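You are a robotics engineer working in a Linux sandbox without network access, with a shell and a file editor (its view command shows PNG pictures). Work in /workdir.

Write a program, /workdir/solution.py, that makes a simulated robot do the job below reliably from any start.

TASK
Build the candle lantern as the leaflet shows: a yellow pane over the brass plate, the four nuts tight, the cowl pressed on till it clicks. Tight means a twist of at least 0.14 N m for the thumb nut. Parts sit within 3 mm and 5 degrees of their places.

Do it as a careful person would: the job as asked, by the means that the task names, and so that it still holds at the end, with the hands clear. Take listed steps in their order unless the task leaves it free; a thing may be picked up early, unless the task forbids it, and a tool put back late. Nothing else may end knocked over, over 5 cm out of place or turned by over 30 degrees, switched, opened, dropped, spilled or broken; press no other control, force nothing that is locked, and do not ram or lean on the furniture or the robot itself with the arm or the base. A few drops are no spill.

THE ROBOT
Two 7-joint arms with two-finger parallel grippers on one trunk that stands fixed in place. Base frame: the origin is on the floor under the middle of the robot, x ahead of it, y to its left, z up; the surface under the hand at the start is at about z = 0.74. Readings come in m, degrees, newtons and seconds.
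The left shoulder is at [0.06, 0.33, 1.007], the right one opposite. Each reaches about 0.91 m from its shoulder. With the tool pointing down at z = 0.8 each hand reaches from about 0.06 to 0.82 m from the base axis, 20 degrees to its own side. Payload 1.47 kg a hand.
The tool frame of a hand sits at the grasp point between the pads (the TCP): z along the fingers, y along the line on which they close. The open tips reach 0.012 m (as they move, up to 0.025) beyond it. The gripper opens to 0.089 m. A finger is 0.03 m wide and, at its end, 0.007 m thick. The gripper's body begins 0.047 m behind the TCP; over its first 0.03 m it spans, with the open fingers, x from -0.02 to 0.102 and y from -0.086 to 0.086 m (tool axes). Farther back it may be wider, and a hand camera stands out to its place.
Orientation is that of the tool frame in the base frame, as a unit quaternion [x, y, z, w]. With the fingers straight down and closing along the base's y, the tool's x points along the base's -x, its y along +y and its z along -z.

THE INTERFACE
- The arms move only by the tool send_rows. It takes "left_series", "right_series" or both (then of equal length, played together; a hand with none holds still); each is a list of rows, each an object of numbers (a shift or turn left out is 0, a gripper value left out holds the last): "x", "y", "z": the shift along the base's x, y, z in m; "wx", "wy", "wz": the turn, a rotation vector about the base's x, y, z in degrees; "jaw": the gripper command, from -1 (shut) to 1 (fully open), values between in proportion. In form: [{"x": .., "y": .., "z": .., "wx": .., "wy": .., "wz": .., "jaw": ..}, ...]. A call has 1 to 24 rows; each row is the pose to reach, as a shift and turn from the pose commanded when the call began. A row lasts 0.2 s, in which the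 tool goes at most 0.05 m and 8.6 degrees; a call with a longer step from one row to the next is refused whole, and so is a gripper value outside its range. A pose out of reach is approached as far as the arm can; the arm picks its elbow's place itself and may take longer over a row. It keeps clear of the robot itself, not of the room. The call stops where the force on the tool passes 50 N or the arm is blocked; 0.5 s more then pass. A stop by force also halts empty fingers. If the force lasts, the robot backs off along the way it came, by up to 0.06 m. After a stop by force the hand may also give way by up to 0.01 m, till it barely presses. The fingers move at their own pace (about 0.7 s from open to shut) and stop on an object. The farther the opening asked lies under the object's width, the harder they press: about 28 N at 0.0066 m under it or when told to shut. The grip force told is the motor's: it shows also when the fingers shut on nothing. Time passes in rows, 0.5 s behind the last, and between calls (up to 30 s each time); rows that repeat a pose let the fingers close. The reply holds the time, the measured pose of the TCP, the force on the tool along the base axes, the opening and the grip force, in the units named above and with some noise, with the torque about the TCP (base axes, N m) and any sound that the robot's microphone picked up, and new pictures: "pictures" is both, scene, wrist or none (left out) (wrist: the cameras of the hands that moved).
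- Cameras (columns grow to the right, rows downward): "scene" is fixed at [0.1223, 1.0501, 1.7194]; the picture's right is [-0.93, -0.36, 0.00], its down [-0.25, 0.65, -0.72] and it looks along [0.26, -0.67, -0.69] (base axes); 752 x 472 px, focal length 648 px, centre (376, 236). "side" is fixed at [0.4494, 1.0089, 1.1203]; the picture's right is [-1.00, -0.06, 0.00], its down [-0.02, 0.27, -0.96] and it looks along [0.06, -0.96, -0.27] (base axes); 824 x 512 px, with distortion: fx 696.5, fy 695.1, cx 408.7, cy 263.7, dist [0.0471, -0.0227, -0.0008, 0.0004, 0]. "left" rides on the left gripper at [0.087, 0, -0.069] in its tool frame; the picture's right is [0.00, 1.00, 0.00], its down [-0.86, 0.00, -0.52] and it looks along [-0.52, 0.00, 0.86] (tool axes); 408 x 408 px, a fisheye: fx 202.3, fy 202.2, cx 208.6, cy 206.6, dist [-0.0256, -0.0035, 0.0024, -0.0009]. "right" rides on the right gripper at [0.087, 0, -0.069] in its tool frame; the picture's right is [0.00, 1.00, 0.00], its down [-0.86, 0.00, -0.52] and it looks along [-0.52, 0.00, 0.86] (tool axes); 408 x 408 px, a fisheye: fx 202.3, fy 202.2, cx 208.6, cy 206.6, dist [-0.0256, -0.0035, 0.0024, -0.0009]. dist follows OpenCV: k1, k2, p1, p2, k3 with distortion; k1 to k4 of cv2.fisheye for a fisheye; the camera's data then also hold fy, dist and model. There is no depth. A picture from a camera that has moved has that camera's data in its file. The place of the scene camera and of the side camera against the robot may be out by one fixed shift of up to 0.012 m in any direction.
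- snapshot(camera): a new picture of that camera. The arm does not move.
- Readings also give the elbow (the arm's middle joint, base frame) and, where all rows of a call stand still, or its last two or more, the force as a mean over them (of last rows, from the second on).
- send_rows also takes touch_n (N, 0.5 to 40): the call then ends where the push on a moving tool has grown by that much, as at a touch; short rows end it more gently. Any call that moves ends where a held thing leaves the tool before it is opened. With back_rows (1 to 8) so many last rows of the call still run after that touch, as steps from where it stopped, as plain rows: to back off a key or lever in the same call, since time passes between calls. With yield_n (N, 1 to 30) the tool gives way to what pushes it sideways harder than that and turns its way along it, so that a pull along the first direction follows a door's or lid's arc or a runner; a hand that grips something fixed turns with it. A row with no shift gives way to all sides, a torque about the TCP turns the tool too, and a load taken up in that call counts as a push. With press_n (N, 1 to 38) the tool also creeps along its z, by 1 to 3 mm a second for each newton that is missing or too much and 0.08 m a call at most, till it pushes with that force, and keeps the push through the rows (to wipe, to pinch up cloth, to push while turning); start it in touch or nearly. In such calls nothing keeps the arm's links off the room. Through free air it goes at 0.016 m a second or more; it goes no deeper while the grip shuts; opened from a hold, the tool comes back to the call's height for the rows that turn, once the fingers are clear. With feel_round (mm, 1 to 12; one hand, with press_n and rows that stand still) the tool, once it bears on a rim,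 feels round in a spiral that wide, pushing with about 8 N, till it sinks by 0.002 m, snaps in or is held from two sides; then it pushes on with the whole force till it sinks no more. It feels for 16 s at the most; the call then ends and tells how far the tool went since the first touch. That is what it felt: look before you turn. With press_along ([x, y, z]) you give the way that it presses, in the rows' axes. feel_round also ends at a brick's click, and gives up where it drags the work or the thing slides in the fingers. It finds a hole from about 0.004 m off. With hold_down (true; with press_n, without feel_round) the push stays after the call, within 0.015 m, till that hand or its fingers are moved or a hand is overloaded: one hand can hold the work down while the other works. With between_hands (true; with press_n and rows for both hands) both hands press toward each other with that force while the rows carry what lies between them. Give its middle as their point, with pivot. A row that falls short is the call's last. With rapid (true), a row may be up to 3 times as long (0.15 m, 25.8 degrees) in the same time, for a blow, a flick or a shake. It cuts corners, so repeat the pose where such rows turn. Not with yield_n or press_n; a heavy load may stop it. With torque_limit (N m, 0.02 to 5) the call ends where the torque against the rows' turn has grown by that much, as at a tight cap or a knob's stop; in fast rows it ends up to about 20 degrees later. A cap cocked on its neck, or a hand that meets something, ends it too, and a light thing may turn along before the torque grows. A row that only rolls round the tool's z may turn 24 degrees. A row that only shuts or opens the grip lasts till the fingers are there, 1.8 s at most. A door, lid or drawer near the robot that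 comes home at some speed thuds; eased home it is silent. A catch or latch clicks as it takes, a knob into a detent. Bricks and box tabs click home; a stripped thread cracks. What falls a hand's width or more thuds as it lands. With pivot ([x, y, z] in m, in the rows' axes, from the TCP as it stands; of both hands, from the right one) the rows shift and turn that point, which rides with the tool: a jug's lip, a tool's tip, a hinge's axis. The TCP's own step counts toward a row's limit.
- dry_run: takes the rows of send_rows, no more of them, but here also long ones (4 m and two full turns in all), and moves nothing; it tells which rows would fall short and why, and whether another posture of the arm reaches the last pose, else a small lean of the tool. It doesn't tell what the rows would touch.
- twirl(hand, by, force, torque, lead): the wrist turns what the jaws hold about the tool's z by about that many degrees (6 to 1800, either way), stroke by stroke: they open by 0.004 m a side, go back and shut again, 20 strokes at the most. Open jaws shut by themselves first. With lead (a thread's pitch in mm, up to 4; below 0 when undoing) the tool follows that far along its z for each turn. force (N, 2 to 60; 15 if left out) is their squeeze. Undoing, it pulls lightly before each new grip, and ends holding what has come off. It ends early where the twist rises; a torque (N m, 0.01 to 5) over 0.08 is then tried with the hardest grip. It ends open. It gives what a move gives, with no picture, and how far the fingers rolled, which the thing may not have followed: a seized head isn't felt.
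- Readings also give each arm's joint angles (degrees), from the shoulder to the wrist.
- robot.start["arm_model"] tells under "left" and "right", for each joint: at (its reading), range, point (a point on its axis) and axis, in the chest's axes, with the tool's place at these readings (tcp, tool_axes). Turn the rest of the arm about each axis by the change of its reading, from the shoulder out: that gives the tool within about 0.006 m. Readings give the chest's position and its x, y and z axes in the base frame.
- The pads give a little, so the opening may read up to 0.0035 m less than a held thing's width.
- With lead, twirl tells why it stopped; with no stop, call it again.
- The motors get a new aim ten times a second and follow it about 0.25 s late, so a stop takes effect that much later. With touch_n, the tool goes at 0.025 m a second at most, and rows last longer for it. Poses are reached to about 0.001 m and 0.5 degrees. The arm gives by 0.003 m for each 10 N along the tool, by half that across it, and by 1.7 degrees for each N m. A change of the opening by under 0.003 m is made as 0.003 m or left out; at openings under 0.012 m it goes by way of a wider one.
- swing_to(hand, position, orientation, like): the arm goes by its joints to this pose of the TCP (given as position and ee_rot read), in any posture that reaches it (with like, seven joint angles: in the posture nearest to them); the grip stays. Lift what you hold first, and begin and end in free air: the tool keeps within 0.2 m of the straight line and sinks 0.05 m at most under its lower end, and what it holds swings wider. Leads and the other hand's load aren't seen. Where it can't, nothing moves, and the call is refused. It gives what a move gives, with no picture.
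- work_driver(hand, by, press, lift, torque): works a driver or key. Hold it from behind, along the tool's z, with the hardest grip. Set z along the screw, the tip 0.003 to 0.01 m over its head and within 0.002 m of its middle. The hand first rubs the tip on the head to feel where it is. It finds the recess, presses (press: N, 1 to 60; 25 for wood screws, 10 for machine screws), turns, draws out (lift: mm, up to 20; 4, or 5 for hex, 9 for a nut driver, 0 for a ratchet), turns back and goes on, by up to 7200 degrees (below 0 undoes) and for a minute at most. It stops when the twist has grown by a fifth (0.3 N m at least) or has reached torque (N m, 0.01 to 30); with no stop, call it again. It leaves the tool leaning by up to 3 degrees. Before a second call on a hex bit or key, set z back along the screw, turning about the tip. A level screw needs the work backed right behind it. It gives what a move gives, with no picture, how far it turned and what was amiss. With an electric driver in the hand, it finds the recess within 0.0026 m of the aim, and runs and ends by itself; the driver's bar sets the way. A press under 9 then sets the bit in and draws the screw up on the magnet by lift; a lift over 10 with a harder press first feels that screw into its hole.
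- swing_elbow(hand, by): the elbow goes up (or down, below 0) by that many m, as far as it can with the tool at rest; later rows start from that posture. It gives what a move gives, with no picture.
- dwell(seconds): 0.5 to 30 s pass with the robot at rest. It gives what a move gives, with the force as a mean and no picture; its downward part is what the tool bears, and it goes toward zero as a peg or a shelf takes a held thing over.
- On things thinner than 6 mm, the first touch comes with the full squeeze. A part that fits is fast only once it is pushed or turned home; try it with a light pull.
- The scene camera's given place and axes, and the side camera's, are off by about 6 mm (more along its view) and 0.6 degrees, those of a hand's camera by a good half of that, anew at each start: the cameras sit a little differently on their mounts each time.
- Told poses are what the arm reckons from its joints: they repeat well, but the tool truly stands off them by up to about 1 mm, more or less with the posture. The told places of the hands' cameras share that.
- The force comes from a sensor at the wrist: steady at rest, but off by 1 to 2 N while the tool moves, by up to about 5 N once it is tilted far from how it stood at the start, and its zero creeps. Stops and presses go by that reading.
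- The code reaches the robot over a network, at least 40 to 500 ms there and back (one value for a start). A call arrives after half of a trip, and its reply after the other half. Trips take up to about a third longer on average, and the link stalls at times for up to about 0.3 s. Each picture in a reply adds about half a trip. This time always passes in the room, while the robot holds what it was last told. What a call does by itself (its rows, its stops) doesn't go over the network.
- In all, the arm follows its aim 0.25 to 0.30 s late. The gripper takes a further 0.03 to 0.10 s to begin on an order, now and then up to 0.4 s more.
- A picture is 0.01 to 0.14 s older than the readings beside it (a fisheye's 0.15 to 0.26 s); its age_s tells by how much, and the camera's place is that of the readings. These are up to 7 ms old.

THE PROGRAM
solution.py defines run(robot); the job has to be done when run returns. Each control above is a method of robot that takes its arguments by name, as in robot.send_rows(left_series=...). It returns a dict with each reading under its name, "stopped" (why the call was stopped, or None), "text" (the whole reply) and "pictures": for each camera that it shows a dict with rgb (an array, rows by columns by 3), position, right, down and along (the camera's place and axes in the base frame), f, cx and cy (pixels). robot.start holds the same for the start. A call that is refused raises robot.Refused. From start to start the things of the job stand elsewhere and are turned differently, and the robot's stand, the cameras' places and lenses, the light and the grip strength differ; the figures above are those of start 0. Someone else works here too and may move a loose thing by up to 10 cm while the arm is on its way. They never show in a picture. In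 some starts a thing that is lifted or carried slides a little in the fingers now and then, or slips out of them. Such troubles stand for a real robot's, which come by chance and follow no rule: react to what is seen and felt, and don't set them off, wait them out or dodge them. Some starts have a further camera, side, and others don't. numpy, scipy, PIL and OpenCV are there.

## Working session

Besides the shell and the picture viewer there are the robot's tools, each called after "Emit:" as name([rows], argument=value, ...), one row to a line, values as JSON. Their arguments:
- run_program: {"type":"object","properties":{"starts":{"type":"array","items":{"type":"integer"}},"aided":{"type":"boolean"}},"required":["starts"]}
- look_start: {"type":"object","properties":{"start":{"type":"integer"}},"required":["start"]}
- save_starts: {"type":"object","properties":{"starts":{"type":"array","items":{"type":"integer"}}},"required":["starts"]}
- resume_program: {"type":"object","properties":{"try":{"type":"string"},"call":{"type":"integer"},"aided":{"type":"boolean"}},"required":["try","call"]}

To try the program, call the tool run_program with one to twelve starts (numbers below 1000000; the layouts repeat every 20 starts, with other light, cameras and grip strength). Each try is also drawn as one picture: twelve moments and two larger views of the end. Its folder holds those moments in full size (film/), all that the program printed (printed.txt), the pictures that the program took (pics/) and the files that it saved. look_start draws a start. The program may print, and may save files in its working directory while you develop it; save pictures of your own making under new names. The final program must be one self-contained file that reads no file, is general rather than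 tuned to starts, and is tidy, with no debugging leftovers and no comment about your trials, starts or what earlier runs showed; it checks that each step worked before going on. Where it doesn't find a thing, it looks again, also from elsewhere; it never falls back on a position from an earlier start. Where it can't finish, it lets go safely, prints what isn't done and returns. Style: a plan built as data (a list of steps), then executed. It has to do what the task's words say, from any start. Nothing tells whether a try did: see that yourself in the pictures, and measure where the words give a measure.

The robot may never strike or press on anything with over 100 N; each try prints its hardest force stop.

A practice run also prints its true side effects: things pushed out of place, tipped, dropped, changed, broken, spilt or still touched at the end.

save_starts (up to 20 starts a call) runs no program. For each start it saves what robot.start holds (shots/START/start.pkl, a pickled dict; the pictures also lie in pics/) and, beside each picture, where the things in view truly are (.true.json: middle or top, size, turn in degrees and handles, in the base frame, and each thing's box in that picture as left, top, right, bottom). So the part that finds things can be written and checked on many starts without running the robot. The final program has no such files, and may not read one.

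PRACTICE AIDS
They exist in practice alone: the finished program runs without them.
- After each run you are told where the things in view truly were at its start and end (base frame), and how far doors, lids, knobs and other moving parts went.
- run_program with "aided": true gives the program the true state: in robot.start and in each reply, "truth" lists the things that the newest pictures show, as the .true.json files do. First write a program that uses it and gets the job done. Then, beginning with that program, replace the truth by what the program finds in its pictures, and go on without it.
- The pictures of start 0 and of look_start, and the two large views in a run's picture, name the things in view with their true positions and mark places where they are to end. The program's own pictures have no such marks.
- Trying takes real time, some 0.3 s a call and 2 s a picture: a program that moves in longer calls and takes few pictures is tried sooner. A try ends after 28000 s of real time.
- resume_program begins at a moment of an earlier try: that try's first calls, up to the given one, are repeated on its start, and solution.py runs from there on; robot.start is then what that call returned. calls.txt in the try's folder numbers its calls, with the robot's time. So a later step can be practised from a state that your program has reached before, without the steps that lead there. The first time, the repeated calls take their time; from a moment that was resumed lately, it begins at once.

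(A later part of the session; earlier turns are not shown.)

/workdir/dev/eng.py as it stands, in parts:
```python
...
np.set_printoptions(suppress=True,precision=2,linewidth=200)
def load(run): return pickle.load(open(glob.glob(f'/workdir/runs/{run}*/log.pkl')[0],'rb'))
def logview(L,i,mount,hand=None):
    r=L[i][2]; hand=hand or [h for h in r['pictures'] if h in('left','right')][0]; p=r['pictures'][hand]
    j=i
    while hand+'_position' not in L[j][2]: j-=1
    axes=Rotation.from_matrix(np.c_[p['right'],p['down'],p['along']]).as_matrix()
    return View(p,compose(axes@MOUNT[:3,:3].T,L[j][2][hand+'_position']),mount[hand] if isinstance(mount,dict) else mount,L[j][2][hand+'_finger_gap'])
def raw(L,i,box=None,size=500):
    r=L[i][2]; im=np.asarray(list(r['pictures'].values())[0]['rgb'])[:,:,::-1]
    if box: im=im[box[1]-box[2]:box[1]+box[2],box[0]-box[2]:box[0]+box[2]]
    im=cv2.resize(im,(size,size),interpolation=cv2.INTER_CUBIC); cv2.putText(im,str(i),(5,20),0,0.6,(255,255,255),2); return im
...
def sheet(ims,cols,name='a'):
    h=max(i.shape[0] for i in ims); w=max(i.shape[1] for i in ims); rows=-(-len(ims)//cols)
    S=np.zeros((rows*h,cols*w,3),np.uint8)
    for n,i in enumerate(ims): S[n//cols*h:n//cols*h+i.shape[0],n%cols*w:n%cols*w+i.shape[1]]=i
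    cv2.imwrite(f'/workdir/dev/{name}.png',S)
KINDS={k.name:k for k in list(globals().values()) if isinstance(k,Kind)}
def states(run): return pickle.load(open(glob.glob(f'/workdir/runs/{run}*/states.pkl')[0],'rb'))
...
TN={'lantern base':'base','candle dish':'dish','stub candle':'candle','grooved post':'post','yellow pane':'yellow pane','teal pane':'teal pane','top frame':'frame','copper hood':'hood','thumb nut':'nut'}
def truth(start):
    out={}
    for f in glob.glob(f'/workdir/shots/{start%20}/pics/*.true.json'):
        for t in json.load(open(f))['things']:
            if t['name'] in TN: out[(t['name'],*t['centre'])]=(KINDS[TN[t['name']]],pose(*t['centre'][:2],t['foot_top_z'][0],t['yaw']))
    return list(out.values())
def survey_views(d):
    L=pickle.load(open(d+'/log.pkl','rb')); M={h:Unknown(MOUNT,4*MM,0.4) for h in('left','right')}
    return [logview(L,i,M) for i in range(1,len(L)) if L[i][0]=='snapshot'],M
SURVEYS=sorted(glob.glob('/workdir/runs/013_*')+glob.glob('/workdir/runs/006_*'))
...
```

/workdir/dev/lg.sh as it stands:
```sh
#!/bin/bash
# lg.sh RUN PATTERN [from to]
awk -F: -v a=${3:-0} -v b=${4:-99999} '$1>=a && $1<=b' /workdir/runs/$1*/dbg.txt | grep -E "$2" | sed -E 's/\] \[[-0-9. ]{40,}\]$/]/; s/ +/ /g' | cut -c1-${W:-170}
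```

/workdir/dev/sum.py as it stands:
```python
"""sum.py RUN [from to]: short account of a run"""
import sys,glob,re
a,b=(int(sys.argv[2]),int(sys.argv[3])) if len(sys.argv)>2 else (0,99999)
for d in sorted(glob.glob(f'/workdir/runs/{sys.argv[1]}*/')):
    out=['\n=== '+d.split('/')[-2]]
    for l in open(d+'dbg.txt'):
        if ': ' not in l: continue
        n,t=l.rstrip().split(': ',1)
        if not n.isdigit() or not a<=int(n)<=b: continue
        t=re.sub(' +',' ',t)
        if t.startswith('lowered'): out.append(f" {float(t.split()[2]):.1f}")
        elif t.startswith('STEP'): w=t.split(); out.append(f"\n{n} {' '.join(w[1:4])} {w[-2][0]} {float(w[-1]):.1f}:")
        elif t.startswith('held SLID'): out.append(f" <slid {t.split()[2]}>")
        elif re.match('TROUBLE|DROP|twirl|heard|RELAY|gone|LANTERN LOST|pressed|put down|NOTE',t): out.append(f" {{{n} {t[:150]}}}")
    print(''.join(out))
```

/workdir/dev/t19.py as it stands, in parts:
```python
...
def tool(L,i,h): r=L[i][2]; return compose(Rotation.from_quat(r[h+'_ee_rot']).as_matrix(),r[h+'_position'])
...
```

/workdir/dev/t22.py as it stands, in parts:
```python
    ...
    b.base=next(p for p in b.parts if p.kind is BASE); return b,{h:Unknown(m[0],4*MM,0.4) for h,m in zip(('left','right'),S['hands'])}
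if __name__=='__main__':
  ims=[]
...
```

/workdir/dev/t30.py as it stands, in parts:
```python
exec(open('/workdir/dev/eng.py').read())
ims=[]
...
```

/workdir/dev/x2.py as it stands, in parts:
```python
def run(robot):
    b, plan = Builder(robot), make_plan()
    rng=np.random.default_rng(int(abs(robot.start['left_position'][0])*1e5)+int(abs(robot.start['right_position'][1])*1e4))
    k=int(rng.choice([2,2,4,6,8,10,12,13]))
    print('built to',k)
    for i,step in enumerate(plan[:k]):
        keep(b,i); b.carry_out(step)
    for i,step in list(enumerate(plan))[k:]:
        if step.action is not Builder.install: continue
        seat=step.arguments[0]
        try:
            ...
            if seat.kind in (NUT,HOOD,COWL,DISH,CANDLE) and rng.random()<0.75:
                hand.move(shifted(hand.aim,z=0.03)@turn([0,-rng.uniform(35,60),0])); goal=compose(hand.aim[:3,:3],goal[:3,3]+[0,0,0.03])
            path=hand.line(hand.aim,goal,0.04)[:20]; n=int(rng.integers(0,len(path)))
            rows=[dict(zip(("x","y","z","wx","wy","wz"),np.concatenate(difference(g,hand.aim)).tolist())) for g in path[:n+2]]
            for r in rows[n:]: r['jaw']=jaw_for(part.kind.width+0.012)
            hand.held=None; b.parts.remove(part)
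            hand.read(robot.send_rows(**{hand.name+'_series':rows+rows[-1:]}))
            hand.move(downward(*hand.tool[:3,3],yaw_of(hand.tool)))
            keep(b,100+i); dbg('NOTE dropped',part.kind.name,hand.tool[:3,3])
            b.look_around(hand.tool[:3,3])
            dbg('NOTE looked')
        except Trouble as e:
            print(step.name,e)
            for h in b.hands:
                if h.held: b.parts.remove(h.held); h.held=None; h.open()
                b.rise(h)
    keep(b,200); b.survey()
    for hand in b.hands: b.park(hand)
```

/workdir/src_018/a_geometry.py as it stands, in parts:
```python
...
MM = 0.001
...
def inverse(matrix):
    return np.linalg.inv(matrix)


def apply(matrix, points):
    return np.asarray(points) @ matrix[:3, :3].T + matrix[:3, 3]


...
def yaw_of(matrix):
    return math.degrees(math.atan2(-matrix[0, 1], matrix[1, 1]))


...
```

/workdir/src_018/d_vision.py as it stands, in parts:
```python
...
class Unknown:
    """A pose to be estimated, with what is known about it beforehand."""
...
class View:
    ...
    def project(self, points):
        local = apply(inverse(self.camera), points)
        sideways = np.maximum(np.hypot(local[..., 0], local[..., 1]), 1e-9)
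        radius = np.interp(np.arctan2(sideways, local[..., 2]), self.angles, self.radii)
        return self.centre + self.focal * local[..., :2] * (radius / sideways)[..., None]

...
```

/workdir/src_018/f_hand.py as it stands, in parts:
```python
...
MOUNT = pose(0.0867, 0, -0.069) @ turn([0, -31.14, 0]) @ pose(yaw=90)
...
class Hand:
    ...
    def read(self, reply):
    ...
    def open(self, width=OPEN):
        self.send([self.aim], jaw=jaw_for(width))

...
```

Emit:
run_program(starts=[60,62,63,65,66,67,68,69], aided=true)

```text
start 60: the program ran to its end; ended at 751 s after 418 calls; force stops 0; side effects: lantern cowl on the floor; lantern nut is still touched; picture: runs/020_start60/film.png
truly, at the start (base frame, m): lantern base middle [0.506, 0.211, 0.802], turned -80.0 degrees; candle dish middle [0.318, 0.106, 0.748], turned 151.0 degrees; stub candle middle [0.363, 0.032, 0.762], turned 137.0 degrees; grooved post middle [0.336, 0.442, 0.795], turned -72.0 degrees; yellow pane middle [0.452, 0.389, 0.791], turned -94.0 degrees; grooved post middle [0.352, 0.395, 0.795], turned 108.0 degrees; teal pane middle [0.487, 0.387, 0.791], turned -94.0 degrees; grooved post middle [0.367, 0.347, 0.795], turned 18.0 degrees; yellow pane middle [0.557, 0.382, 0.791], turned -94.0 degrees; grooved post middle [0.383, 0.3, 0.795], turned -72.0 degrees; teal pane middle [0.522, 0.384, 0.791], turned -94.0 degrees; top frame middle [0.596, -0.027, 0.745], turned -164.0 degrees; copper hood middle [0.346, -0.211, 0.765], turned 93.0 degrees; thumb nut middle [0.564, -0.146, 0.747], turned 83.0 degrees; thumb nut middle [0.56, -0.218, 0.747], turned -64.0 degrees; thumb nut middle [0.451, 0.039, 0.747], turned -175.0 degrees
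truly, at the end (base frame, m): lantern base middle [0.507, 0.21, 0.802], turned -80.0 degrees; candle dish middle [0.508, 0.209, 0.761], turned -169.0 degrees; stub candle middle [0.508, 0.21, 0.779], turned 178.0 degrees; grooved post middle [0.408, 0.378, 0.785], turned -115.0 degrees; yellow pane middle [0.457, 0.255, 0.799], turned 154.0 degrees; grooved post middle [0.32, 0.341, 0.75], turned -121.0 degrees; teal pane middle [0.521, 0.301, 0.78], turned -114.0 degrees; grooved post middle [0.345, 0.184, 0.75], turned -72.0 degrees; yellow pane middle [0.571, 0.299, 0.767], turned 176.0 degrees; grooved post middle [0.434, 0.294, 0.756], turned -103.0 degrees; teal pane middle [0.6, 0.144, 0.753], turned -109.0 degrees; top frame middle [0.554, 0.092, 0.755], turned -118.0 degrees; copper hood middle [0.364, -0.222, 0.765], turned 79.0 degrees; thumb nut middle [0.604, 0.002, 0.75], turned 169.0 degrees; thumb nut middle [0.28, -0.501, 1.028], turned -66.0 degrees; thumb nut middle [0.446, 0.22, 0.766], turned -138.0 degrees
built to 4
nut 2 onto its rod the left hand does not get to [ 0.56 -0.15  0.95]
nut 4 onto its rod the left hand does not get to [0.69 0.03 0.95]
the hood into the frame the left hand does not get to [ 0.34 -0.21  0.98]
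the cowl onto the chimney the left hand does not get to [ 0.49 -0.19  0.95]
SLID 0 hops 2 calls 418 real 451 cpu 23

start 62: the program ran to its end; ended at 1185 s after 659 calls; force stops 0; side effects: lantern cowl is still touched; picture: runs/020_start62/film.png
truly, at the start (base frame, m): lantern base middle [0.457, 0.171, 0.802], turned 81.0 degrees; candle dish middle [0.316, 0.041, 0.748], turned -37.0 degrees; stub candle middle [0.433, -0.208, 0.762], turned 33.0 degrees; grooved post middle [0.288, 0.472, 0.795], turned -80.0 degrees; yellow pane middle [0.47, 0.319, 0.791], turned -53.0 degrees; grooved post middle [0.297, 0.422, 0.795], turned 100.0 degrees; teal pane middle [0.498, 0.34, 0.791], turned -53.0 degrees; grooved post middle [0.306, 0.373, 0.795], turned 10.0 degrees; yellow pane middle [0.554, 0.382, 0.791], turned -53.0 degrees; grooved post middle [0.315, 0.324, 0.795], turned -80.0 degrees; teal pane middle [0.526, 0.361, 0.791], turned -53.0 degrees; top frame middle [0.474, -0.03, 0.745], turned 10.0 degrees; copper hood middle [0.33, -0.319, 0.765], turned -51.0 degrees; thumb nut middle [0.28, -0.02, 0.747], turned -104.0 degrees; thumb nut middle [0.338, -0.142, 0.747], turned -121.0 degrees; thumb nut middle [0.64, -0.146, 0.747], turned 141.0 degrees
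truly, at the end (base frame, m): lantern base middle [0.454, 0.169, 0.802], turned 81.0 degrees; candle dish middle [0.455, 0.169, 0.761], turned -45.0 degrees; stub candle middle [0.455, 0.17, 0.779], turned 111.0 degrees; grooved post middle [0.492, 0.116, 0.798], turned 81.0 degrees; yellow pane middle [0.409, 0.177, 0.799], turned -100.0 degrees; grooved post middle [0.507, 0.207, 0.798], turned 169.0 degrees; teal pane middle [0.496, 0.338, 0.791], turned -54.0 degrees; grooved post middle [0.417, 0.222, 0.798], turned -99.0 degrees; yellow pane middle [0.499, 0.162, 0.799], turned -99.0 degrees; grooved post middle [0.402, 0.131, 0.798], turned -8.0 degrees; teal pane middle [0.524, 0.359, 0.791], turned -54.0 degrees; top frame middle [0.478, 0.009, 0.745], turned 24.0 degrees; copper hood middle [0.308, -0.318, 0.765], turned -52.0 degrees; thumb nut middle [0.281, -0.022, 0.747], turned -98.0 degrees; thumb nut middle [0.331, -0.145, 0.747], turned -145.0 degrees; thumb nut middle [0.674, -0.124, 0.747], turned 156.0 degrees
built to 10
trouble: the yellow pane is not where it was
trouble: the yellow pane does not go in
teal pane 1 into its grooves the teal pane is not where it was
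teal pane 2 into its grooves the teal pane is not where it was
nut 1 onto its rod the nut slipped out of the fingers
nut 3 onto its rod the nut slipped out of the fingers
nut 4 onto its rod the nut is not where it was
SLID 6 hops 55 calls 659 real 701 cpu 48

start 63: the program ran to its end; ended at 598 s after 302 calls; force stops 0; side effects: candle dish is still touched; picture: runs/020_start63/film.png
truly, at the start (base frame, m): lantern base middle [0.595, 0.031, 0.802], turned 121.0 degrees; candle dish middle [0.368, -0.044, 0.748], turned 125.0 degrees; stub candle middle [0.431, -0.122, 0.762], turned -28.0 degrees; grooved post middle [0.366, 0.27, 0.795], turned -76.0 degrees; yellow pane middle [0.482, 0.219, 0.791], turned -101.0 degrees; grooved post middle [0.379, 0.221, 0.795], turned 104.0 degrees; teal pane middle [0.516, 0.212, 0.791], turned -101.0 degrees; grooved post middle [0.391, 0.173, 0.795], turned 14.0 degrees; yellow pane middle [0.585, 0.198, 0.791], turned -101.0 degrees; grooved post middle [0.403, 0.124, 0.795], turned -76.0 degrees; teal pane middle [0.55, 0.205, 0.791], turned -101.0 degrees; top frame middle [0.55, -0.235, 0.745], turned -78.0 degrees; copper hood middle [0.345, -0.371, 0.765], turned -43.0 degrees; thumb nut middle [0.327, 0.023, 0.747], turned 42.0 degrees; thumb nut middle [0.366, -0.242, 0.747], turned -111.0 degrees; thumb nut middle [0.597, -0.108, 0.747], turned 150.0 degrees
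truly, at the end (base frame, m): lantern base middle [0.595, 0.031, 0.802], turned 121.0 degrees; candle dish middle [0.28, 0.5, 1.029], turned 167.0 degrees; stub candle middle [0.497, 0.034, 0.762], turned 18.0 degrees; grooved post middle [0.367, 0.27, 0.795], turned -76.0 degrees; yellow pane middle [0.482, 0.219, 0.791], turned -101.0 degrees; grooved post middle [0.569, -0.02, 0.801], turned 29.0 degrees; teal pane middle [0.516, 0.212, 0.791], turned -101.0 degrees; grooved post middle [0.472, 0.104, 0.785], turned -29.0 degrees; yellow pane middle [0.585, 0.198, 0.791], turned -101.0 degrees; grooved post middle [0.403, 0.124, 0.795], turned -76.0 degrees; teal pane middle [0.55, 0.205, 0.791], turned -101.0 degrees; top frame middle [0.583, -0.107, 0.754], turned -72.0 degrees; copper hood middle [0.398, -0.289, 0.765], turned -37.0 degrees; thumb nut middle [0.327, 0.023, 0.747], turned 42.0 degrees; thumb nut middle [0.366, -0.242, 0.747], turned -111.0 degrees; thumb nut middle [0.604, -0.109, 0.749], turned 142.0 degrees
built to 2
post 3 over its rod the fingers met something on the way down to the post
post 4 over its rod the fingers met something on the way down to the post
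yellow pane 1 into its grooves the fingers met something on the way down to the yellow pane
yellow pane 2 into its grooves the yellow pane is not where it was
teal pane 1 into its grooves the fingers met something on the way down to the teal pane
teal pane 2 into its grooves the teal pane is not where it was
nut 1 onto its rod the nut is not where it was
nut 2 onto its rod the nut is not where it was
nut 4 onto its rod the nut is not where it was
the cowl onto the chimney the right hand does not get to [ 0.69 -0.1   0.95]
SLID 0 hops 0 calls 302 real 434 cpu 24

start 65: the program ran to its end; ended at 853 s after 399 calls; force stops 0; side effects: none; picture: runs/020_start65/film.png
truly, at the start (base frame, m): lantern base middle [0.477, 0.109, 0.802], turned 80.0 degrees; candle dish middle [0.303, -0.055, 0.748], turned -92.0 degrees; stub candle middle [0.598, -0.167, 0.762], turned 113.0 degrees; grooved post middle [0.356, 0.265, 0.795], turned -93.0 degrees; yellow pane middle [0.486, 0.277, 0.791], turned -76.0 degrees; grooved post middle [0.354, 0.215, 0.795], turned 87.0 degrees; teal pane middle [0.52, 0.285, 0.791], turned -76.0 degrees; grooved post middle [0.352, 0.165, 0.795], turned -3.0 degrees; yellow pane middle [0.588, 0.302, 0.791], turned -76.0 degrees; grooved post middle [0.349, 0.115, 0.795], turned -93.0 degrees; teal pane middle [0.554, 0.294, 0.791], turned -76.0 degrees; top frame middle [0.472, -0.08, 0.745], turned 57.0 degrees; copper hood middle [0.308, -0.176, 0.765], turned 79.0 degrees; thumb nut middle [0.573, -0.261, 0.747], turned -136.0 degrees; thumb nut middle [0.294, -0.305, 0.747], turned 45.0 degrees; thumb nut middle [0.309, 0.017, 0.747], turned -173.0 degrees
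truly, at the end (base frame, m): lantern base middle [0.477, 0.109, 0.802], turned 80.0 degrees; candle dish middle [0.478, 0.109, 0.761], turned -42.0 degrees; stub candle middle [0.478, 0.108, 0.779], turned 134.0 degrees; grooved post middle [0.356, 0.265, 0.795], turned -94.0 degrees; yellow pane middle [0.503, 0.27, 0.803], turned -76.0 degrees; grooved post middle [0.364, 0.198, 0.795], turned 83.0 degrees; teal pane middle [0.52, 0.286, 0.791], turned -76.0 degrees; grooved post middle [0.436, 0.107, 0.801], turned 34.0 degrees; yellow pane middle [0.619, -0.09, 0.741], turned -101.0 degrees; grooved post middle [0.424, 0.211, 0.75], turned 143.0 degrees; teal pane middle [0.553, 0.294, 0.791], turned -76.0 degrees; top frame middle [0.468, -0.074, 0.745], turned 58.0 degrees; copper hood middle [0.295, -0.177, 0.765], turned 83.0 degrees; thumb nut middle [0.545, -0.246, 0.75], turned 124.0 degrees; thumb nut middle [0.367, -0.136, 0.747], turned -152.0 degrees; thumb nut middle [0.285, 0.159, 0.747], turned 75.0 degrees
built to 4
teal pane 1 into its grooves the teal pane is not where it was
teal pane 2 into its grooves the teal pane is not where it was
nut 2 onto its rod the right hand does not get to [ 0.57 -0.26  0.95]
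SLID 0 hops 2 calls 399 real 414 cpu 24

start 66: the program ran to its end; ended at 873 s after 454 calls; force stops 1, the hardest at 55 N; side effects: none; picture: runs/020_start66/film.png
truly, at the start (base frame, m): lantern base middle [0.585, 0.052, 0.802], turned -160.0 degrees; candle dish middle [0.343, -0.144, 0.748], turned -105.0 degrees; stub candle middle [0.638, -0.219, 0.762], turned -20.0 degrees; grooved post middle [0.378, 0.34, 0.795], turned -90.0 degrees; yellow pane middle [0.471, 0.204, 0.791], turned -68.0 degrees; grooved post middle [0.379, 0.29, 0.795], turned 90.0 degrees; teal pane middle [0.503, 0.217, 0.791], turned -68.0 degrees; grooved post middle [0.379, 0.24, 0.795], turned 0.0 degrees; yellow pane middle [0.568, 0.243, 0.791], turned -68.0 degrees; grooved post middle [0.379, 0.19, 0.795], turned -90.0 degrees; teal pane middle [0.535, 0.23, 0.791], turned -68.0 degrees; top frame middle [0.465, -0.126, 0.745], turned -19.0 degrees; copper hood middle [0.489, -0.333, 0.765], turned -176.0 degrees; thumb nut middle [0.71, -0.018, 0.747], turned 139.0 degrees; thumb nut middle [0.409, -0.302, 0.747], turned -48.0 degrees; thumb nut middle [0.333, -0.058, 0.747], turned -174.0 degrees
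truly, at the end (base frame, m): lantern base middle [0.551, 0.075, 0.802], turned -171.0 degrees; candle dish middle [0.552, 0.076, 0.761], turned -66.0 degrees; stub candle middle [0.552, 0.076, 0.779], turned -12.0 degrees; grooved post middle [0.499, 0.114, 0.798], turned -79.0 degrees; yellow pane middle [0.519, 0.182, 0.777], turned -19.0 degrees; grooved post middle [0.59, 0.127, 0.798], turned -172.0 degrees; teal pane middle [0.442, 0.181, 0.765], turned -79.0 degrees; grooved post middle [0.513, 0.023, 0.798], turned 8.0 degrees; yellow pane middle [0.538, 0.174, 0.765], turned 100.0 degrees; grooved post middle [0.603, 0.037, 0.798], turned 99.0 degrees; teal pane middle [0.553, 0.037, 0.791], turned -135.0 degrees; top frame middle [0.507, -0.08, 0.745], turned 0.0 degrees; copper hood middle [0.521, -0.199, 0.765], turned -171.0 degrees; thumb nut middle [0.71, -0.018, 0.747], turned 139.0 degrees; thumb nut middle [0.554, -0.272, 0.75], turned -71.0 degrees; thumb nut middle [0.282, 0.494, 0.747], turned -95.0 degrees
built to 8
nut 3 onto its rod the fingers met something on the way down to the nut
nut 4 onto its rod the left hand was stopped: stopped in row 2 (left hand): the force on the tool passed its limit at 55 N (the readings are from after the stop); the commanded pose is now the measured one
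SLID 2 hops 12 calls 454 real 533 cpu 37

start 67: the program ran to its end; ended at 836 s after 401 calls; force stops 0; side effects: none; picture: runs/020_start67/film.png
truly, at the start (base frame, m): lantern base middle [0.527, 0.12, 0.802], turned 88.0 degrees; candle dish middle [0.339, -0.022, 0.748], turned 70.0 degrees; stub candle middle [0.286, -0.255, 0.762], turned -165.0 degrees; grooved post middle [0.346, 0.296, 0.795], turned -104.0 degrees; yellow pane middle [0.418, 0.275, 0.791], turned -74.0 degrees; grooved post middle [0.334, 0.247, 0.795], turned 76.0 degrees; teal pane middle [0.452, 0.285, 0.791], turned -74.0 degrees; grooved post middle [0.322, 0.199, 0.795], turned -14.0 degrees; yellow pane middle [0.519, 0.304, 0.791], turned -74.0 degrees; grooved post middle [0.311, 0.15, 0.795], turned -104.0 degrees; teal pane middle [0.486, 0.294, 0.791], turned -74.0 degrees; top frame middle [0.521, -0.185, 0.745], turned -7.0 degrees; copper hood middle [0.593, -0.379, 0.765], turned 154.0 degrees; thumb nut middle [0.305, -0.451, 0.747], turned -127.0 degrees; thumb nut middle [0.464, -0.307, 0.747], turned -144.0 degrees; thumb nut middle [0.645, -0.167, 0.747], turned -109.0 degrees
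truly, at the end (base frame, m): lantern base middle [0.527, 0.12, 0.802], turned 88.0 degrees; candle dish middle [0.493, 0.123, 0.764], turned 71.0 degrees; stub candle middle [0.403, 0.0, 0.759], turned -166.0 degrees; grooved post middle [0.345, 0.296, 0.795], turned -112.0 degrees; yellow pane middle [0.436, 0.182, 0.764], turned -12.0 degrees; grooved post middle [0.397, 0.169, 0.75], turned 84.0 degrees; teal pane middle [0.536, 0.204, 0.755], turned -33.0 degrees; grooved post middle [0.406, 0.069, 0.75], turned 163.0 degrees; yellow pane middle [0.539, 0.205, 0.752], turned -76.0 degrees; grooved post middle [0.359, 0.139, 0.756], turned -103.0 degrees; teal pane middle [0.57, 0.298, 0.756], turned -74.0 degrees; top frame middle [0.525, -0.069, 0.758], turned -7.0 degrees; copper hood middle [0.577, -0.254, 0.765], turned -175.0 degrees; thumb nut middle [0.425, -0.418, 0.749], turned -85.0 degrees; thumb nut middle [0.463, -0.307, 0.747], turned -174.0 degrees; thumb nut middle [0.636, -0.176, 0.749], turned -56.0 degrees
built to 2
nut 2 onto its rod the right hand does not get to [ 0.65 -0.17  0.95]
nut 4 onto its rod the nut slipped out of the fingers
the cowl onto the chimney the cowl is not where it was
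SLID 0 hops 0 calls 401 real 419 cpu 22

start 68: the program ran to its end; ended at 960 s after 474 calls; force stops 0; side effects: lantern nut is still touched; picture: runs/020_start68/film.png
truly, at the start (base frame, m): lantern base middle [0.456, 0.02, 0.802], turned -171.0 degrees; candle dish middle [0.513, -0.145, 0.748], turned -105.0 degrees; stub candle middle [0.701, -0.377, 0.762], turned 90.0 degrees; grooved post middle [0.327, 0.216, 0.795], turned -93.0 degrees; yellow pane middle [0.573, 0.15, 0.791], turned -81.0 degrees; grooved post middle [0.325, 0.166, 0.795], turned 87.0 degrees; teal pane middle [0.607, 0.156, 0.791], turned -81.0 degrees; grooved post middle [0.323, 0.116, 0.795], turned -3.0 degrees; yellow pane middle [0.676, 0.167, 0.791], turned -81.0 degrees; grooved post middle [0.321, 0.066, 0.795], turned -93.0 degrees; teal pane middle [0.642, 0.161, 0.791], turned -81.0 degrees; top frame middle [0.631, -0.197, 0.745], turned -79.0 degrees; copper hood middle [0.562, -0.362, 0.765], turned 62.0 degrees; thumb nut middle [0.329, -0.041, 0.747], turned -61.0 degrees; thumb nut middle [0.363, -0.396, 0.747], turned 76.0 degrees; thumb nut middle [0.467, -0.304, 0.747], turned 59.0 degrees
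truly, at the end (base frame, m): lantern base middle [0.458, 0.02, 0.802], turned -170.0 degrees; candle dish middle [0.458, 0.021, 0.761], turned -94.0 degrees; stub candle middle [0.459, 0.021, 0.779], turned 100.0 degrees; grooved post middle [0.496, 0.073, 0.798], turned -169.0 degrees; yellow pane middle [0.466, -0.025, 0.799], turned 10.0 degrees; grooved post middle [0.421, -0.033, 0.798], turned 11.0 degrees; teal pane middle [0.504, 0.028, 0.799], turned -80.0 degrees; grooved post middle [0.405, 0.058, 0.798], turned -80.0 degrees; yellow pane middle [0.451, 0.066, 0.799], turned 10.0 degrees; grooved post middle [0.511, -0.017, 0.798], turned 100.0 degrees; teal pane middle [0.413, 0.012, 0.799], turned -80.0 degrees; top frame middle [0.576, -0.12, 0.745], turned -78.0 degrees; copper hood middle [0.528, -0.376, 0.765], turned 50.0 degrees; thumb nut middle [0.278, 0.5, 1.029], turned -22.0 degrees; thumb nut middle [0.367, -0.016, 0.75], turned 40.0 degrees; thumb nut middle [0.488, -0.114, 0.747], turned -11.0 degrees
built to 12
trouble: the dish is not where it was
the hood into the frame the right hand does not get to [ 0.56 -0.36  0.98]
SLID 0 hops 16 calls 474 real 605 cpu 49

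start 69: the program ran to its end; ended at 705 s after 389 calls; force stops 0; side effects: none; picture: runs/020_start69/film.png
truly, at the start (base frame, m): lantern base middle [0.557, 0.219, 0.802], turned 3.0 degrees; candle dish middle [0.569, 0.027, 0.748], turned -52.0 degrees; stub candle middle [0.285, -0.063, 0.762], turned -163.0 degrees; grooved post middle [0.423, 0.415, 0.795], turned -96.0 degrees; yellow pane middle [0.498, 0.383, 0.791], turned -105.0 degrees; grooved post middle [0.418, 0.365, 0.795], turned 84.0 degrees; teal pane middle [0.531, 0.374, 0.791], turned -105.0 degrees; grooved post middle [0.413, 0.315, 0.795], turned -6.0 degrees; yellow pane middle [0.599, 0.356, 0.791], turned -105.0 degrees; grooved post middle [0.408, 0.265, 0.795], turned -96.0 degrees; teal pane middle [0.565, 0.365, 0.791], turned -105.0 degrees; top frame middle [0.424, 0.008, 0.745], turned 48.0 degrees; copper hood middle [0.412, -0.152, 0.765], turned -56.0 degrees; thumb nut middle [0.431, 0.199, 0.747], turned -47.0 degrees; thumb nut middle [0.315, 0.187, 0.747], turned 117.0 degrees; thumb nut middle [0.328, -0.19, 0.747], turned -91.0 degrees
truly, at the end (base frame, m): lantern base middle [0.557, 0.22, 0.802], turned 2.0 degrees; candle dish middle [0.558, 0.218, 0.761], turned -50.0 degrees; stub candle middle [0.558, 0.218, 0.779], turned -97.0 degrees; grooved post middle [0.471, 0.397, 0.786], turned -100.0 degrees; yellow pane middle [0.499, 0.383, 0.791], turned -105.0 degrees; grooved post middle [0.487, 0.306, 0.759], turned 55.0 degrees; teal pane middle [0.454, 0.277, 0.77], turned 97.0 degrees; grooved post middle [0.385, 0.355, 0.758], turned -117.0 degrees; yellow pane middle [0.561, 0.248, 0.79], turned -176.0 degrees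; grooved post middle [0.451, 0.284, 0.756], turned -154.0 degrees; teal pane middle [0.585, 0.318, 0.767], turned -178.0 degrees; top frame middle [0.488, 0.11, 0.754], turned 70.0 degrees; copper hood middle [0.394, -0.158, 0.765], turned -89.0 degrees; thumb nut middle [0.431, 0.199, 0.747], turned -47.0 degrees; thumb nut middle [0.337, 0.21, 0.747], turned 136.0 degrees; thumb nut middle [0.452, 0.205, 0.75], turned 132.0 degrees
built to 4
yellow pane 1 into its grooves the yellow pane is not where it was
nut 2 onto its rod the left hand does not get to [ 0.27 -0.21  0.95]
nut 4 onto its rod the fingers met something on the way down to the nut
the hood into the frame the left hand does not get to [ 0.41 -0.15  0.98]
the cowl onto the chimney the left hand does not get to [ 0.52 -0.2   0.95]
SLID 2 hops 2 calls 389 real 396 cpu 29
```

```bash
cd /workdir && ls runs/020_start60/film | tail -3; python - <<'E'
import cv2,glob,numpy as np
for s in (60,):
    for f in sorted(glob.glob(f'runs/020_start{s}/film/*')): print(f,cv2.imread(f).shape)
E
```

```text
09_489s.png
10_609s.png
11_751s.png
runs/020_start60/film/00_0s.png (400, 640, 3)
runs/020_start60/film/01_29s.png (400, 640, 3)
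runs/020_start60/film/02_71s.png (400, 640, 3)
runs/020_start60/film/03_108s.png (400, 640, 3)
runs/020_start60/film/04_144s.png (400, 640, 3)
runs/020_start60/film/05_179s.png (400, 640, 3)
runs/020_start60/film/06_225s.png (400, 640, 3)
runs/020_start60/film/07_286s.png (400, 640, 3)
runs/020_start60/film/08_355s.png (400, 640, 3)
runs/020_start60/film/09_489s.png (400, 640, 3)
runs/020_start60/film/10_609s.png (400, 640, 3)
runs/020_start60/film/11_751s.png (400, 640, 3)
```

```bash
cd /workdir && cat > dev/t31.py <<'E'
exec(open('/workdir/dev/eng.py').read())
import re
def cases(run):
    """(call of drop, kind name, state key, snapshot ids, truth entry)"""
    d=glob.glob(f'/workdir/runs/{run}*/')[0]; L=load(run); S=states(run); out=[]
    lines=open(d+'dbg.txt').read().split('\n')
    for i,l in enumerate(lines):
        if 'NOTE dropped' in l:
            n=int(l.split(':')[0]); kind=re.search(r'dropped (.*?) \[',l).group(1); key=int(lines[i-1].split()[-1])
            e=next((int(x.split(':')[0]) for x in lines[i:] if 'NOTE looked' in x or 'LIFT' in x),None)
            if e is None: continue
            ids=[j for j in range(n,e+1) if L[j][0]=='snapshot'][:4]
            def seen(js):
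                T={}
                for j in js:
                    if isinstance(L[j][2],dict):
                        for t in L[j][2].get('truth') or []:
                            if TN.get(t['name'])==kind: T[tuple(t['centre'])]=t
                return T
            old=[np.array(k) for k in seen(range(0,n))]
            new=[t for k,t in seen(ids).items()]
            new.sort(key=lambda t:-min([np.linalg.norm(o-t['centre']) for o in old]+[9]))
            out.append((n,kind,key,ids,new[0] if new else None,np.array(L[n][2]['left_position']),np.array(L[n][2]['right_position']),np.array([float(x) for x in l.split('[')[1].strip(']').split()])))
    return L,S,out
if __name__=='__main__':
  ims=[]
  for s in (60,62,63,65,66,67,68,69):
    L,S,C=cases(f'020_start{s}')
    print(s,[(n,k[:6],t and (t['tilt'],round(t['foot_top_z'][0]*1000-740))) for n,k,key,ids,t,*_ in C])
    M={h:Unknown(MOUNT,4*MM,0.4) for h in('left','right')}
    for n,k,key,ids,t,*_ in C:
        if t and k in('post','yellow pane','teal pane','frame'):
            p=np.array(t['centre']); V=[logview(L,i,M) for i in ids]; v=min(V,key=lambda v:np.linalg.norm(v.project(p)-[204,150]))
            c=v.project(p); R=int(0.1/np.linalg.norm(v.eye-p)*202)
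            im=cv2.resize(cv2.getRectSubPix(v.rgb[:,:,::-1].copy(),(2*R,2*R),tuple(c)).clip(0,255).astype(np.uint8),(180,180)); cv2.putText(im,f'{s}/{n}',(3,14),0,0.45,(255,255,255),1); ims.append(im)
  sheet(ims,8)
E
python dev/t31.py
```

```text
60 [(84, 'post', (0, 10)), (106, 'post', (0, 10)), (127, 'post', (0, 10)), (152, 'post', (0, 0)), (174, 'yellow', (0, 8)), (194, 'yellow', (0, 16)), (215, 'teal p', (53, -1)), (235, 'teal p', (53, -1)), (255, 'frame', (8, 0)), (277, 'nut', (0, 0)), (319, 'nut', (0, 149))]
62 [(512, 'frame', (0, 0)), (544, 'nut', (0, 0)), (600, 'hood', (0, 0)), (625, 'cowl', None)]
63 [(40, 'dish', (0, 148)), (65, 'candle', (0, 137)), (88, 'post', (0, 10)), (110, 'post', (0, 10)), (180, 'frame', (8, 0)), (219, 'nut', (0, 0)), (252, 'hood', (0, 0))]
65 [(85, 'post', (0, 10)), (107, 'post', (0, 10)), (133, 'post', (0, 16)), (155, 'post', (0, 10)), (178, 'yellow', (90, 0)), (202, 'yellow', (32, 26)), (227, 'frame', (0, 0)), (254, 'nut', (0, 0)), (293, 'nut', (90, -4)), (315, 'nut', (90, -4)), (337, 'hood', (0, 0)), (361, 'cowl', None)]
66 [(204, 'yellow', (0, 8)), (228, 'yellow', (77, 2)), (249, 'teal p', (118, 0)), (271, 'teal p', (90, 16)), (297, 'frame', (0, 0)), (324, 'nut', (1, 148)), (348, 'nut', (90, -4)), (394, 'hood', (0, 0)), (418, 'cowl', None)]
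67 [(40, 'dish', (0, 16)), (63, 'candle', (90, -8)), (85, 'post', (0, 10)), (109, 'post', (0, 10)), (134, 'post', (0, 10)), (155, 'post', (0, 10)), (176, 'yellow', (60, -1)), (196, 'yellow', (94, 0)), (218, 'teal p', (79, 1)), (238, 'teal p', (110, 0)), (262, 'frame', (12, 0)), (287, 'nut', (47, -6)), (332, 'nut', (47, -6)), (365, 'hood', (0, 0))]
68 [(302, 'frame', (0, 0)), (326, 'nut', (0, 0)), (349, 'nut', (90, -4)), (372, 'nut', (0, 0)), (399, 'nut', (1, 149)), (442, 'cowl', None)]
69 [(83, 'post', (28, 2)), (104, 'post', (90, 10)), (126, 'post', (28, 2)), (148, 'post', (80, 0)), (174, 'yellow', (2, 8)), (194, 'teal p', (0, 8)), (214, 'teal p', (96, 18)), (236, 'frame', (9, 0)), (259, 'nut', (0, 0)), (300, 'nut', (0, 0))]
```

View /workdir/dev/a.png

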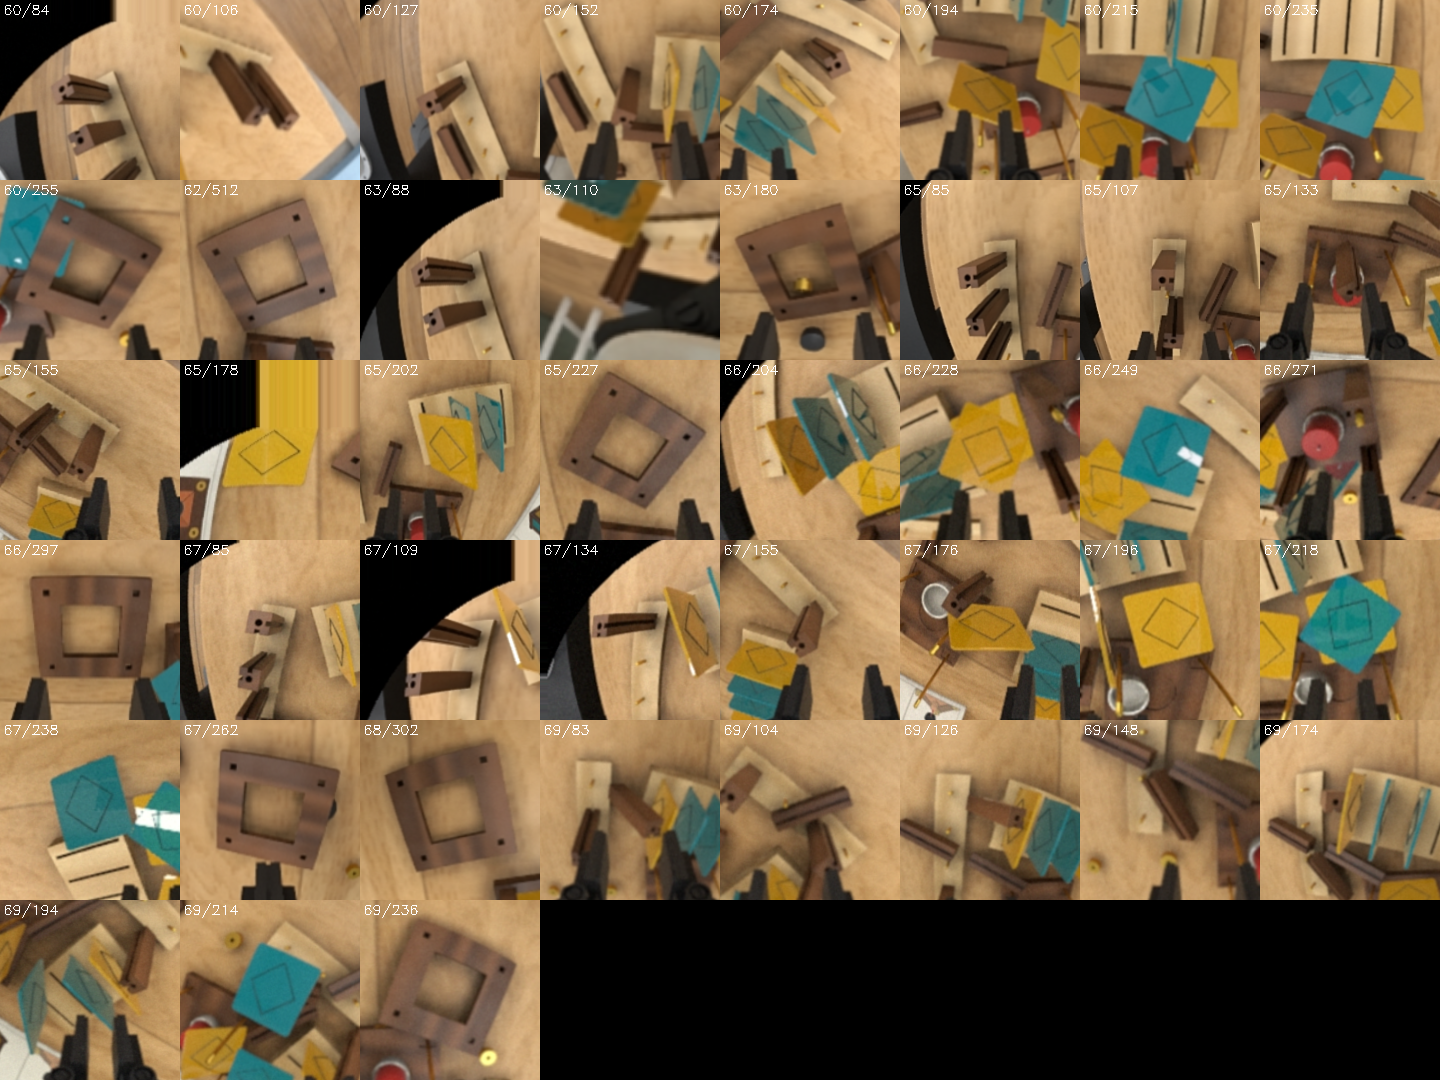

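```bash
cd /workdir && cat > dev/t32.py <<'E'
exec(open('/workdir/dev/eng.py').read())
import re
for s in sys.argv[1:]:
    d=glob.glob(f'/workdir/runs/{s}*/')[0]; L=load(s); M={h:Unknown(MOUNT,4*MM,0.4) for h in('left','right')}
    for l in open(d+'dbg.txt'):
        if ': held' in l and ('pane' in l or 'SLID' in l):
            n=int(l.split(':')[0]); v=logview(L,n,M); kind=re.search(r'\] \[(.*?) \[',l).group(1)
            T=[t for t in L[n][2]['truth'] if TN.get(t['name'])==kind]
            if not T: continue
            t=min(T,key=lambda t:np.linalg.norm(t['centre']-v.tool[:3,3])); c=apply(inverse(v.tool),t['centre'])*1000
            print(s[-2:],re.sub(' +',' ',l.strip())[:112],'| true foot',(c+[0,0,KINDS[kind].height*500]).round(1),'tilt',t['tilt'],'h',round(np.diff(t['foot_top_z'])[0]*1000))
E
python dev/t32.py 020_start62 020_start66 020_start69 020_start68; python dev/sum.py 020_start62 0 480
```

```text
62 214: held -2 [ 0.23 0.44 -0.82] [yellow pane [ 0.24 0.44 73.43] yaw -179.59 n [-0.06 0.05] sup 0.83/175] | true foot [ 0.2  0.  74.4] tilt 0 h 86
62 217: held -2 [-0.07 0.6 -0.7 ] [yellow pane [-0.07 0.6 73.54] yaw -179.72 n [0.01 0.05] sup 0.79/187] | true foot [-0.1  0.7 74.7] tilt 0 h 86
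62 235: held SLID -3 [-0.07 0.4 -2.95] [yellow pane [-0.09 0.4 71.78] yaw -179.92 n [-0.27 0.05] sup 0.87/183] | true foot [-4.1  0.3 74.9] tilt 0 h 86
62 238: held SLID -3 [-0.09 0.46 -2.96] [yellow pane [-0.11 0.46 71.76] yaw -179.87 n [-0.28 0.04] sup 0.79/187] | true foot [-3.8  0.9 75.2] tilt 0 h 86
62 287: held SLID -3 [-0.03 0.4 -3. ] [yellow pane [-0.06 0.4 71.73] yaw -179.91 n [-0.25 0.03] sup 0.78/190] | true foot [-3.5 -0.1 74.8] tilt 0 h 86
62 345: held SLID -3 [-0.21 0.44 -2.9 ] [yellow pane [-0.23 0.44 71.83] yaw -179.91 n [-0.22 0.04] sup 0.78/192] | true foot [-3.7  0.6 75.3] tilt 0 h 87
62 390: held SLID 3 [-0.13 0.47 3.16] [yellow pane [-0.15 0.47 77.88] yaw 179.93 n [0. 0.03] sup 0.78/172] | true foot [-3.6 -0.1 80.9] tilt 1 h 88
62 453: held 0 [ 0.61 0.77 -0.57] [yellow pane [ 0.14 0.77 73.77] yaw -0.02 n [0.14 0.09] sup 0.96/134] | true foot [ 1.  -0.3 74.5] tilt 0 h 86
62 456: held SLID 30 [ 0.12 0.44 29.64] [yellow pane [ -0.35 0.44 103.99] yaw 0.31 n [0.23 0.04] sup 0.82/98] | true foot [ 0.5  0.4 73.9] tilt 0 h 86
66 65: held SLID 5 [-0.05 0.47 5.05] [candle [-0.39 0.47 46.84] yaw 180.00 n [ 0.32 -0. ] sup 1.00/93] | true foot [-0.3  0.6 46.6] tilt 1 h 46
66 68: held SLID 5 [0.05 0.34 4.96] [candle [-0.29 0.34 46.75] yaw 180.00 n [ 0.34 -0. ] sup 0.85/85] | true foot [-0.7  0.1 46.2] tilt 1 h 45
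69 61: held SLID 21 [-0.02 0.94 21.47] [candle [-0.18 0.94 62.99] yaw 120.00 n [0.09 0.01] sup 0.90/104] | true foot [-2.2  0.7 63.5] tilt 1 h 46
69 64: held SLID 21 [ 0.08 0.52 21.19] [candle [-0.08 0.52 62.71] yaw 120.00 n [0.19 0.02] sup 0.68/92] | true foot [-2.1  0.9 63.1] tilt 1 h 46
68 194: held 0 [ 0.07 0.41 -0.87] [yellow pane [ 0.58 0.41 74.3 ] yaw 179.97 n [-0.24 0.08] sup 0.77/234] | true foot [ 0.6  0.3 75.7] tilt 0 h 86
68 197: held 0 [-0.16 0.39 -0.84] [yellow pane [ 0.35 0.39 74.33] yaw 179.91 n [-0.19 0.1 ] sup 0.77/254] | true foot [ 0.1  0.3 75.6] tilt 0 h 86
68 225: held -2 [-0.25 0.48 -0.29] [yellow pane [-0.24 0.48 74.47] yaw -179.85 n [-0.09 0.06] sup 0.90/231] | true foot [-0.7  0.5 74.8] tilt 0 h 86
68 228: held -2 [-0.21 0.5 -0.4 ] [yellow pane [-0.2 0.5 74.37] yaw -179.89 n [-0.06 0.05] sup 0.77/255] | true foot [-0.6  0.5 74.4] tilt 0 h 86
68 245: held -2 [ 0.02 0.57 -0.04] [teal pane [-0.29 0.57 74.73] yaw 179.98 n [0.07 0.06] sup 0.85/120] | true foot [-0.6  0.4 74.8] tilt 0 h 86
68 248: held -2 [ 0. 0.6 -0.01] [teal pane [-0.31 0.6 74.76] yaw 179.79 n [0.08 0.08] sup 0.83/252] | true foot [-0.2 -0.  74.8] tilt 0 h 86
68 271: held -2 [-0.34 -0.33 -0.18] [teal pane [-0.49 -0.33 74.68] yaw -178.67 n [-0.05 -0.2 ] sup 0.78/240] | true foot [-0.2  0.2 74.5] tilt 0 h 87
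68 274: held -2 [-0.16 0.53 -0.93] [teal pane [-0.31 0.53 73.94] yaw 179.92 n [0.08 0.1 ] sup 0.91/253] | true foot [-0.5  0.6 75.3] tilt 0 h 87

=== 020_start62
25 dish - - r 2.9: -0.4
52 candle - - r 2.3: 0.0
76 post - - l 1.7: 108.9 -0.1
102 post - - l 1.5: 3.2 3.2
127 post - - l 1.7: 0.8 0.8 3.7 3.9
165 post - - l 1.7: 2.9 2.9
188 yellow pane - l 3.5: {193 TROUBLE Moved the yellow pane is not where it was} {202 NOTE seek [yellow pane [470.67 319.1 748.15] yaw -52.87 n [0.06 0.06] sup 0.82/240] [yellow pane [554.97 382.63 747.94] yaw -53.09 n [-0.04 -0.06] sup}
202 yellow pane - l 3.9: 0.7
223 yellow pane - l 3.9: <slid -3> <slid -3> 88.9 89.1 88.9 89.1 89.1 89.1 89.1 89.2 89.4 <slid -3> 89.4 89.6 89.5 89.3 89.5 89.3 88.0 89.4 89.5 <slid -3> 88.0 89.1 89.2 87.6 89.1 89.3 93.1 95.8 96.1 <slid 3> 87.0 89.9 87.3 87.1 90.2 89.8 87.6 90.1 90.0 {434 TROUBLE Trouble the yellow pane does not go in} {437 put down, short 3.62}
439 yellow pane - r 1.2: <slid 30> 56.8 56.9 56.8 54.7
```

```bash
cd /workdir && W=200 dev/lg.sh 020_start62 "sight|gone|recog" 185 232; python - <<'E'
exec(open('/workdir/dev/eng.py').read())
L=load('020_start62'); S=states('020_start62')
print([(n,(v[:3,3]*1000).round(1),round(yaw_of(v),1)) for n,v,s in S[2]['parts'] if 'pane' in n])
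ids=[i for i in range(188,240) if L[i][0]=='snapshot']; print(ids)
print([t for t in L[ids[-3]][2]['truth'] if 'pane' in t['name']])
sheet([raw(L,i,None,420) for i in (ids[0],ids[1],ids[-4],ids[-3],ids[-2],456)],3)
E
```

```text
190: sight [yellow pane [472.89 313.51 748.11] yaw -55.52 n [0.09 0.06] sup 0.46/107] 0.57 [ 2.12 -5.21 -0.09]
193: sight [yellow pane [473.03 313.63 748.12] yaw -55.26 n [0.14 0.1 ] sup 0.25/256] 0.59 [0.14 0.12 0.01]
204: sight [yellow pane [553.91 382.24 747.92] yaw -52.84 n [-0.04 -0.06] sup 0.92/102] 0.68 [-1.06 -0.38 -0.02]
207: sight [yellow pane [553.89 382.27 748.26] yaw -52.96 n [-0.05 -0.06] sup 0.98/169] 0.67 [-0.02 0.03 0.34]
225: sight [yellow pane [470.99 314.41 748. ] yaw -54.08 n [0.06 0.06] sup 0.57/104] 0.55 [ 0.31 -4.69 -0.15]
228: sight [yellow pane [471.14 314.53 747.98] yaw -53.79 n [0.11 0.1 ] sup 0.52/163] 0.73 [ 0.16 0.12 -0.02]
[('teal pane', array([527.3, 362.1, 748. ]), -53.6), ('teal pane', array([499., 341., 748.]), -52.9), ('yellow pane', array([470.8, 318.7, 748.2]), -51.5), ('yellow pane', array([555.1, 383. , 747.8]), -53.1), ('pane rack', array([513. , 351.2, 740. ]), -52.7)]
[188, 190, 193, 196, 198, 200, 202, 204, 207, 214, 217, 223, 225, 228, 235, 238]
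[{'name': 'yellow pane', 'centre': [0.47, 0.318, 0.791], 'size': [0.079, 0.003, 0.086], 'yaw': -53.0, 'tilt': 0, 'foot_top_z': [0.748, 0.834]}, {'name': 'teal pane', 'centre': [0.497, 0.34, 0.791], 'size': [0.079, 0.003, 0.086], 'yaw': -53.0, 'tilt': 0, 'foot_top_z': [0.748, 0.834]}, {'name': 'yellow pane', 'centre': [0.5, 0.161, 0.799], 'size': [0.079, 0.003, 0.086], 'yaw': -99.0, 'tilt': 0, 'foot_top_z': [0.756, 0.842]}, {'name': 'teal pane', 'centre': [0.525, 0.361, 0.791], 'size': [0.079, 0.003, 0.086], 'yaw': -53.0, 'tilt': 0, 'foot_top_z': [0.748, 0.834]}]
```

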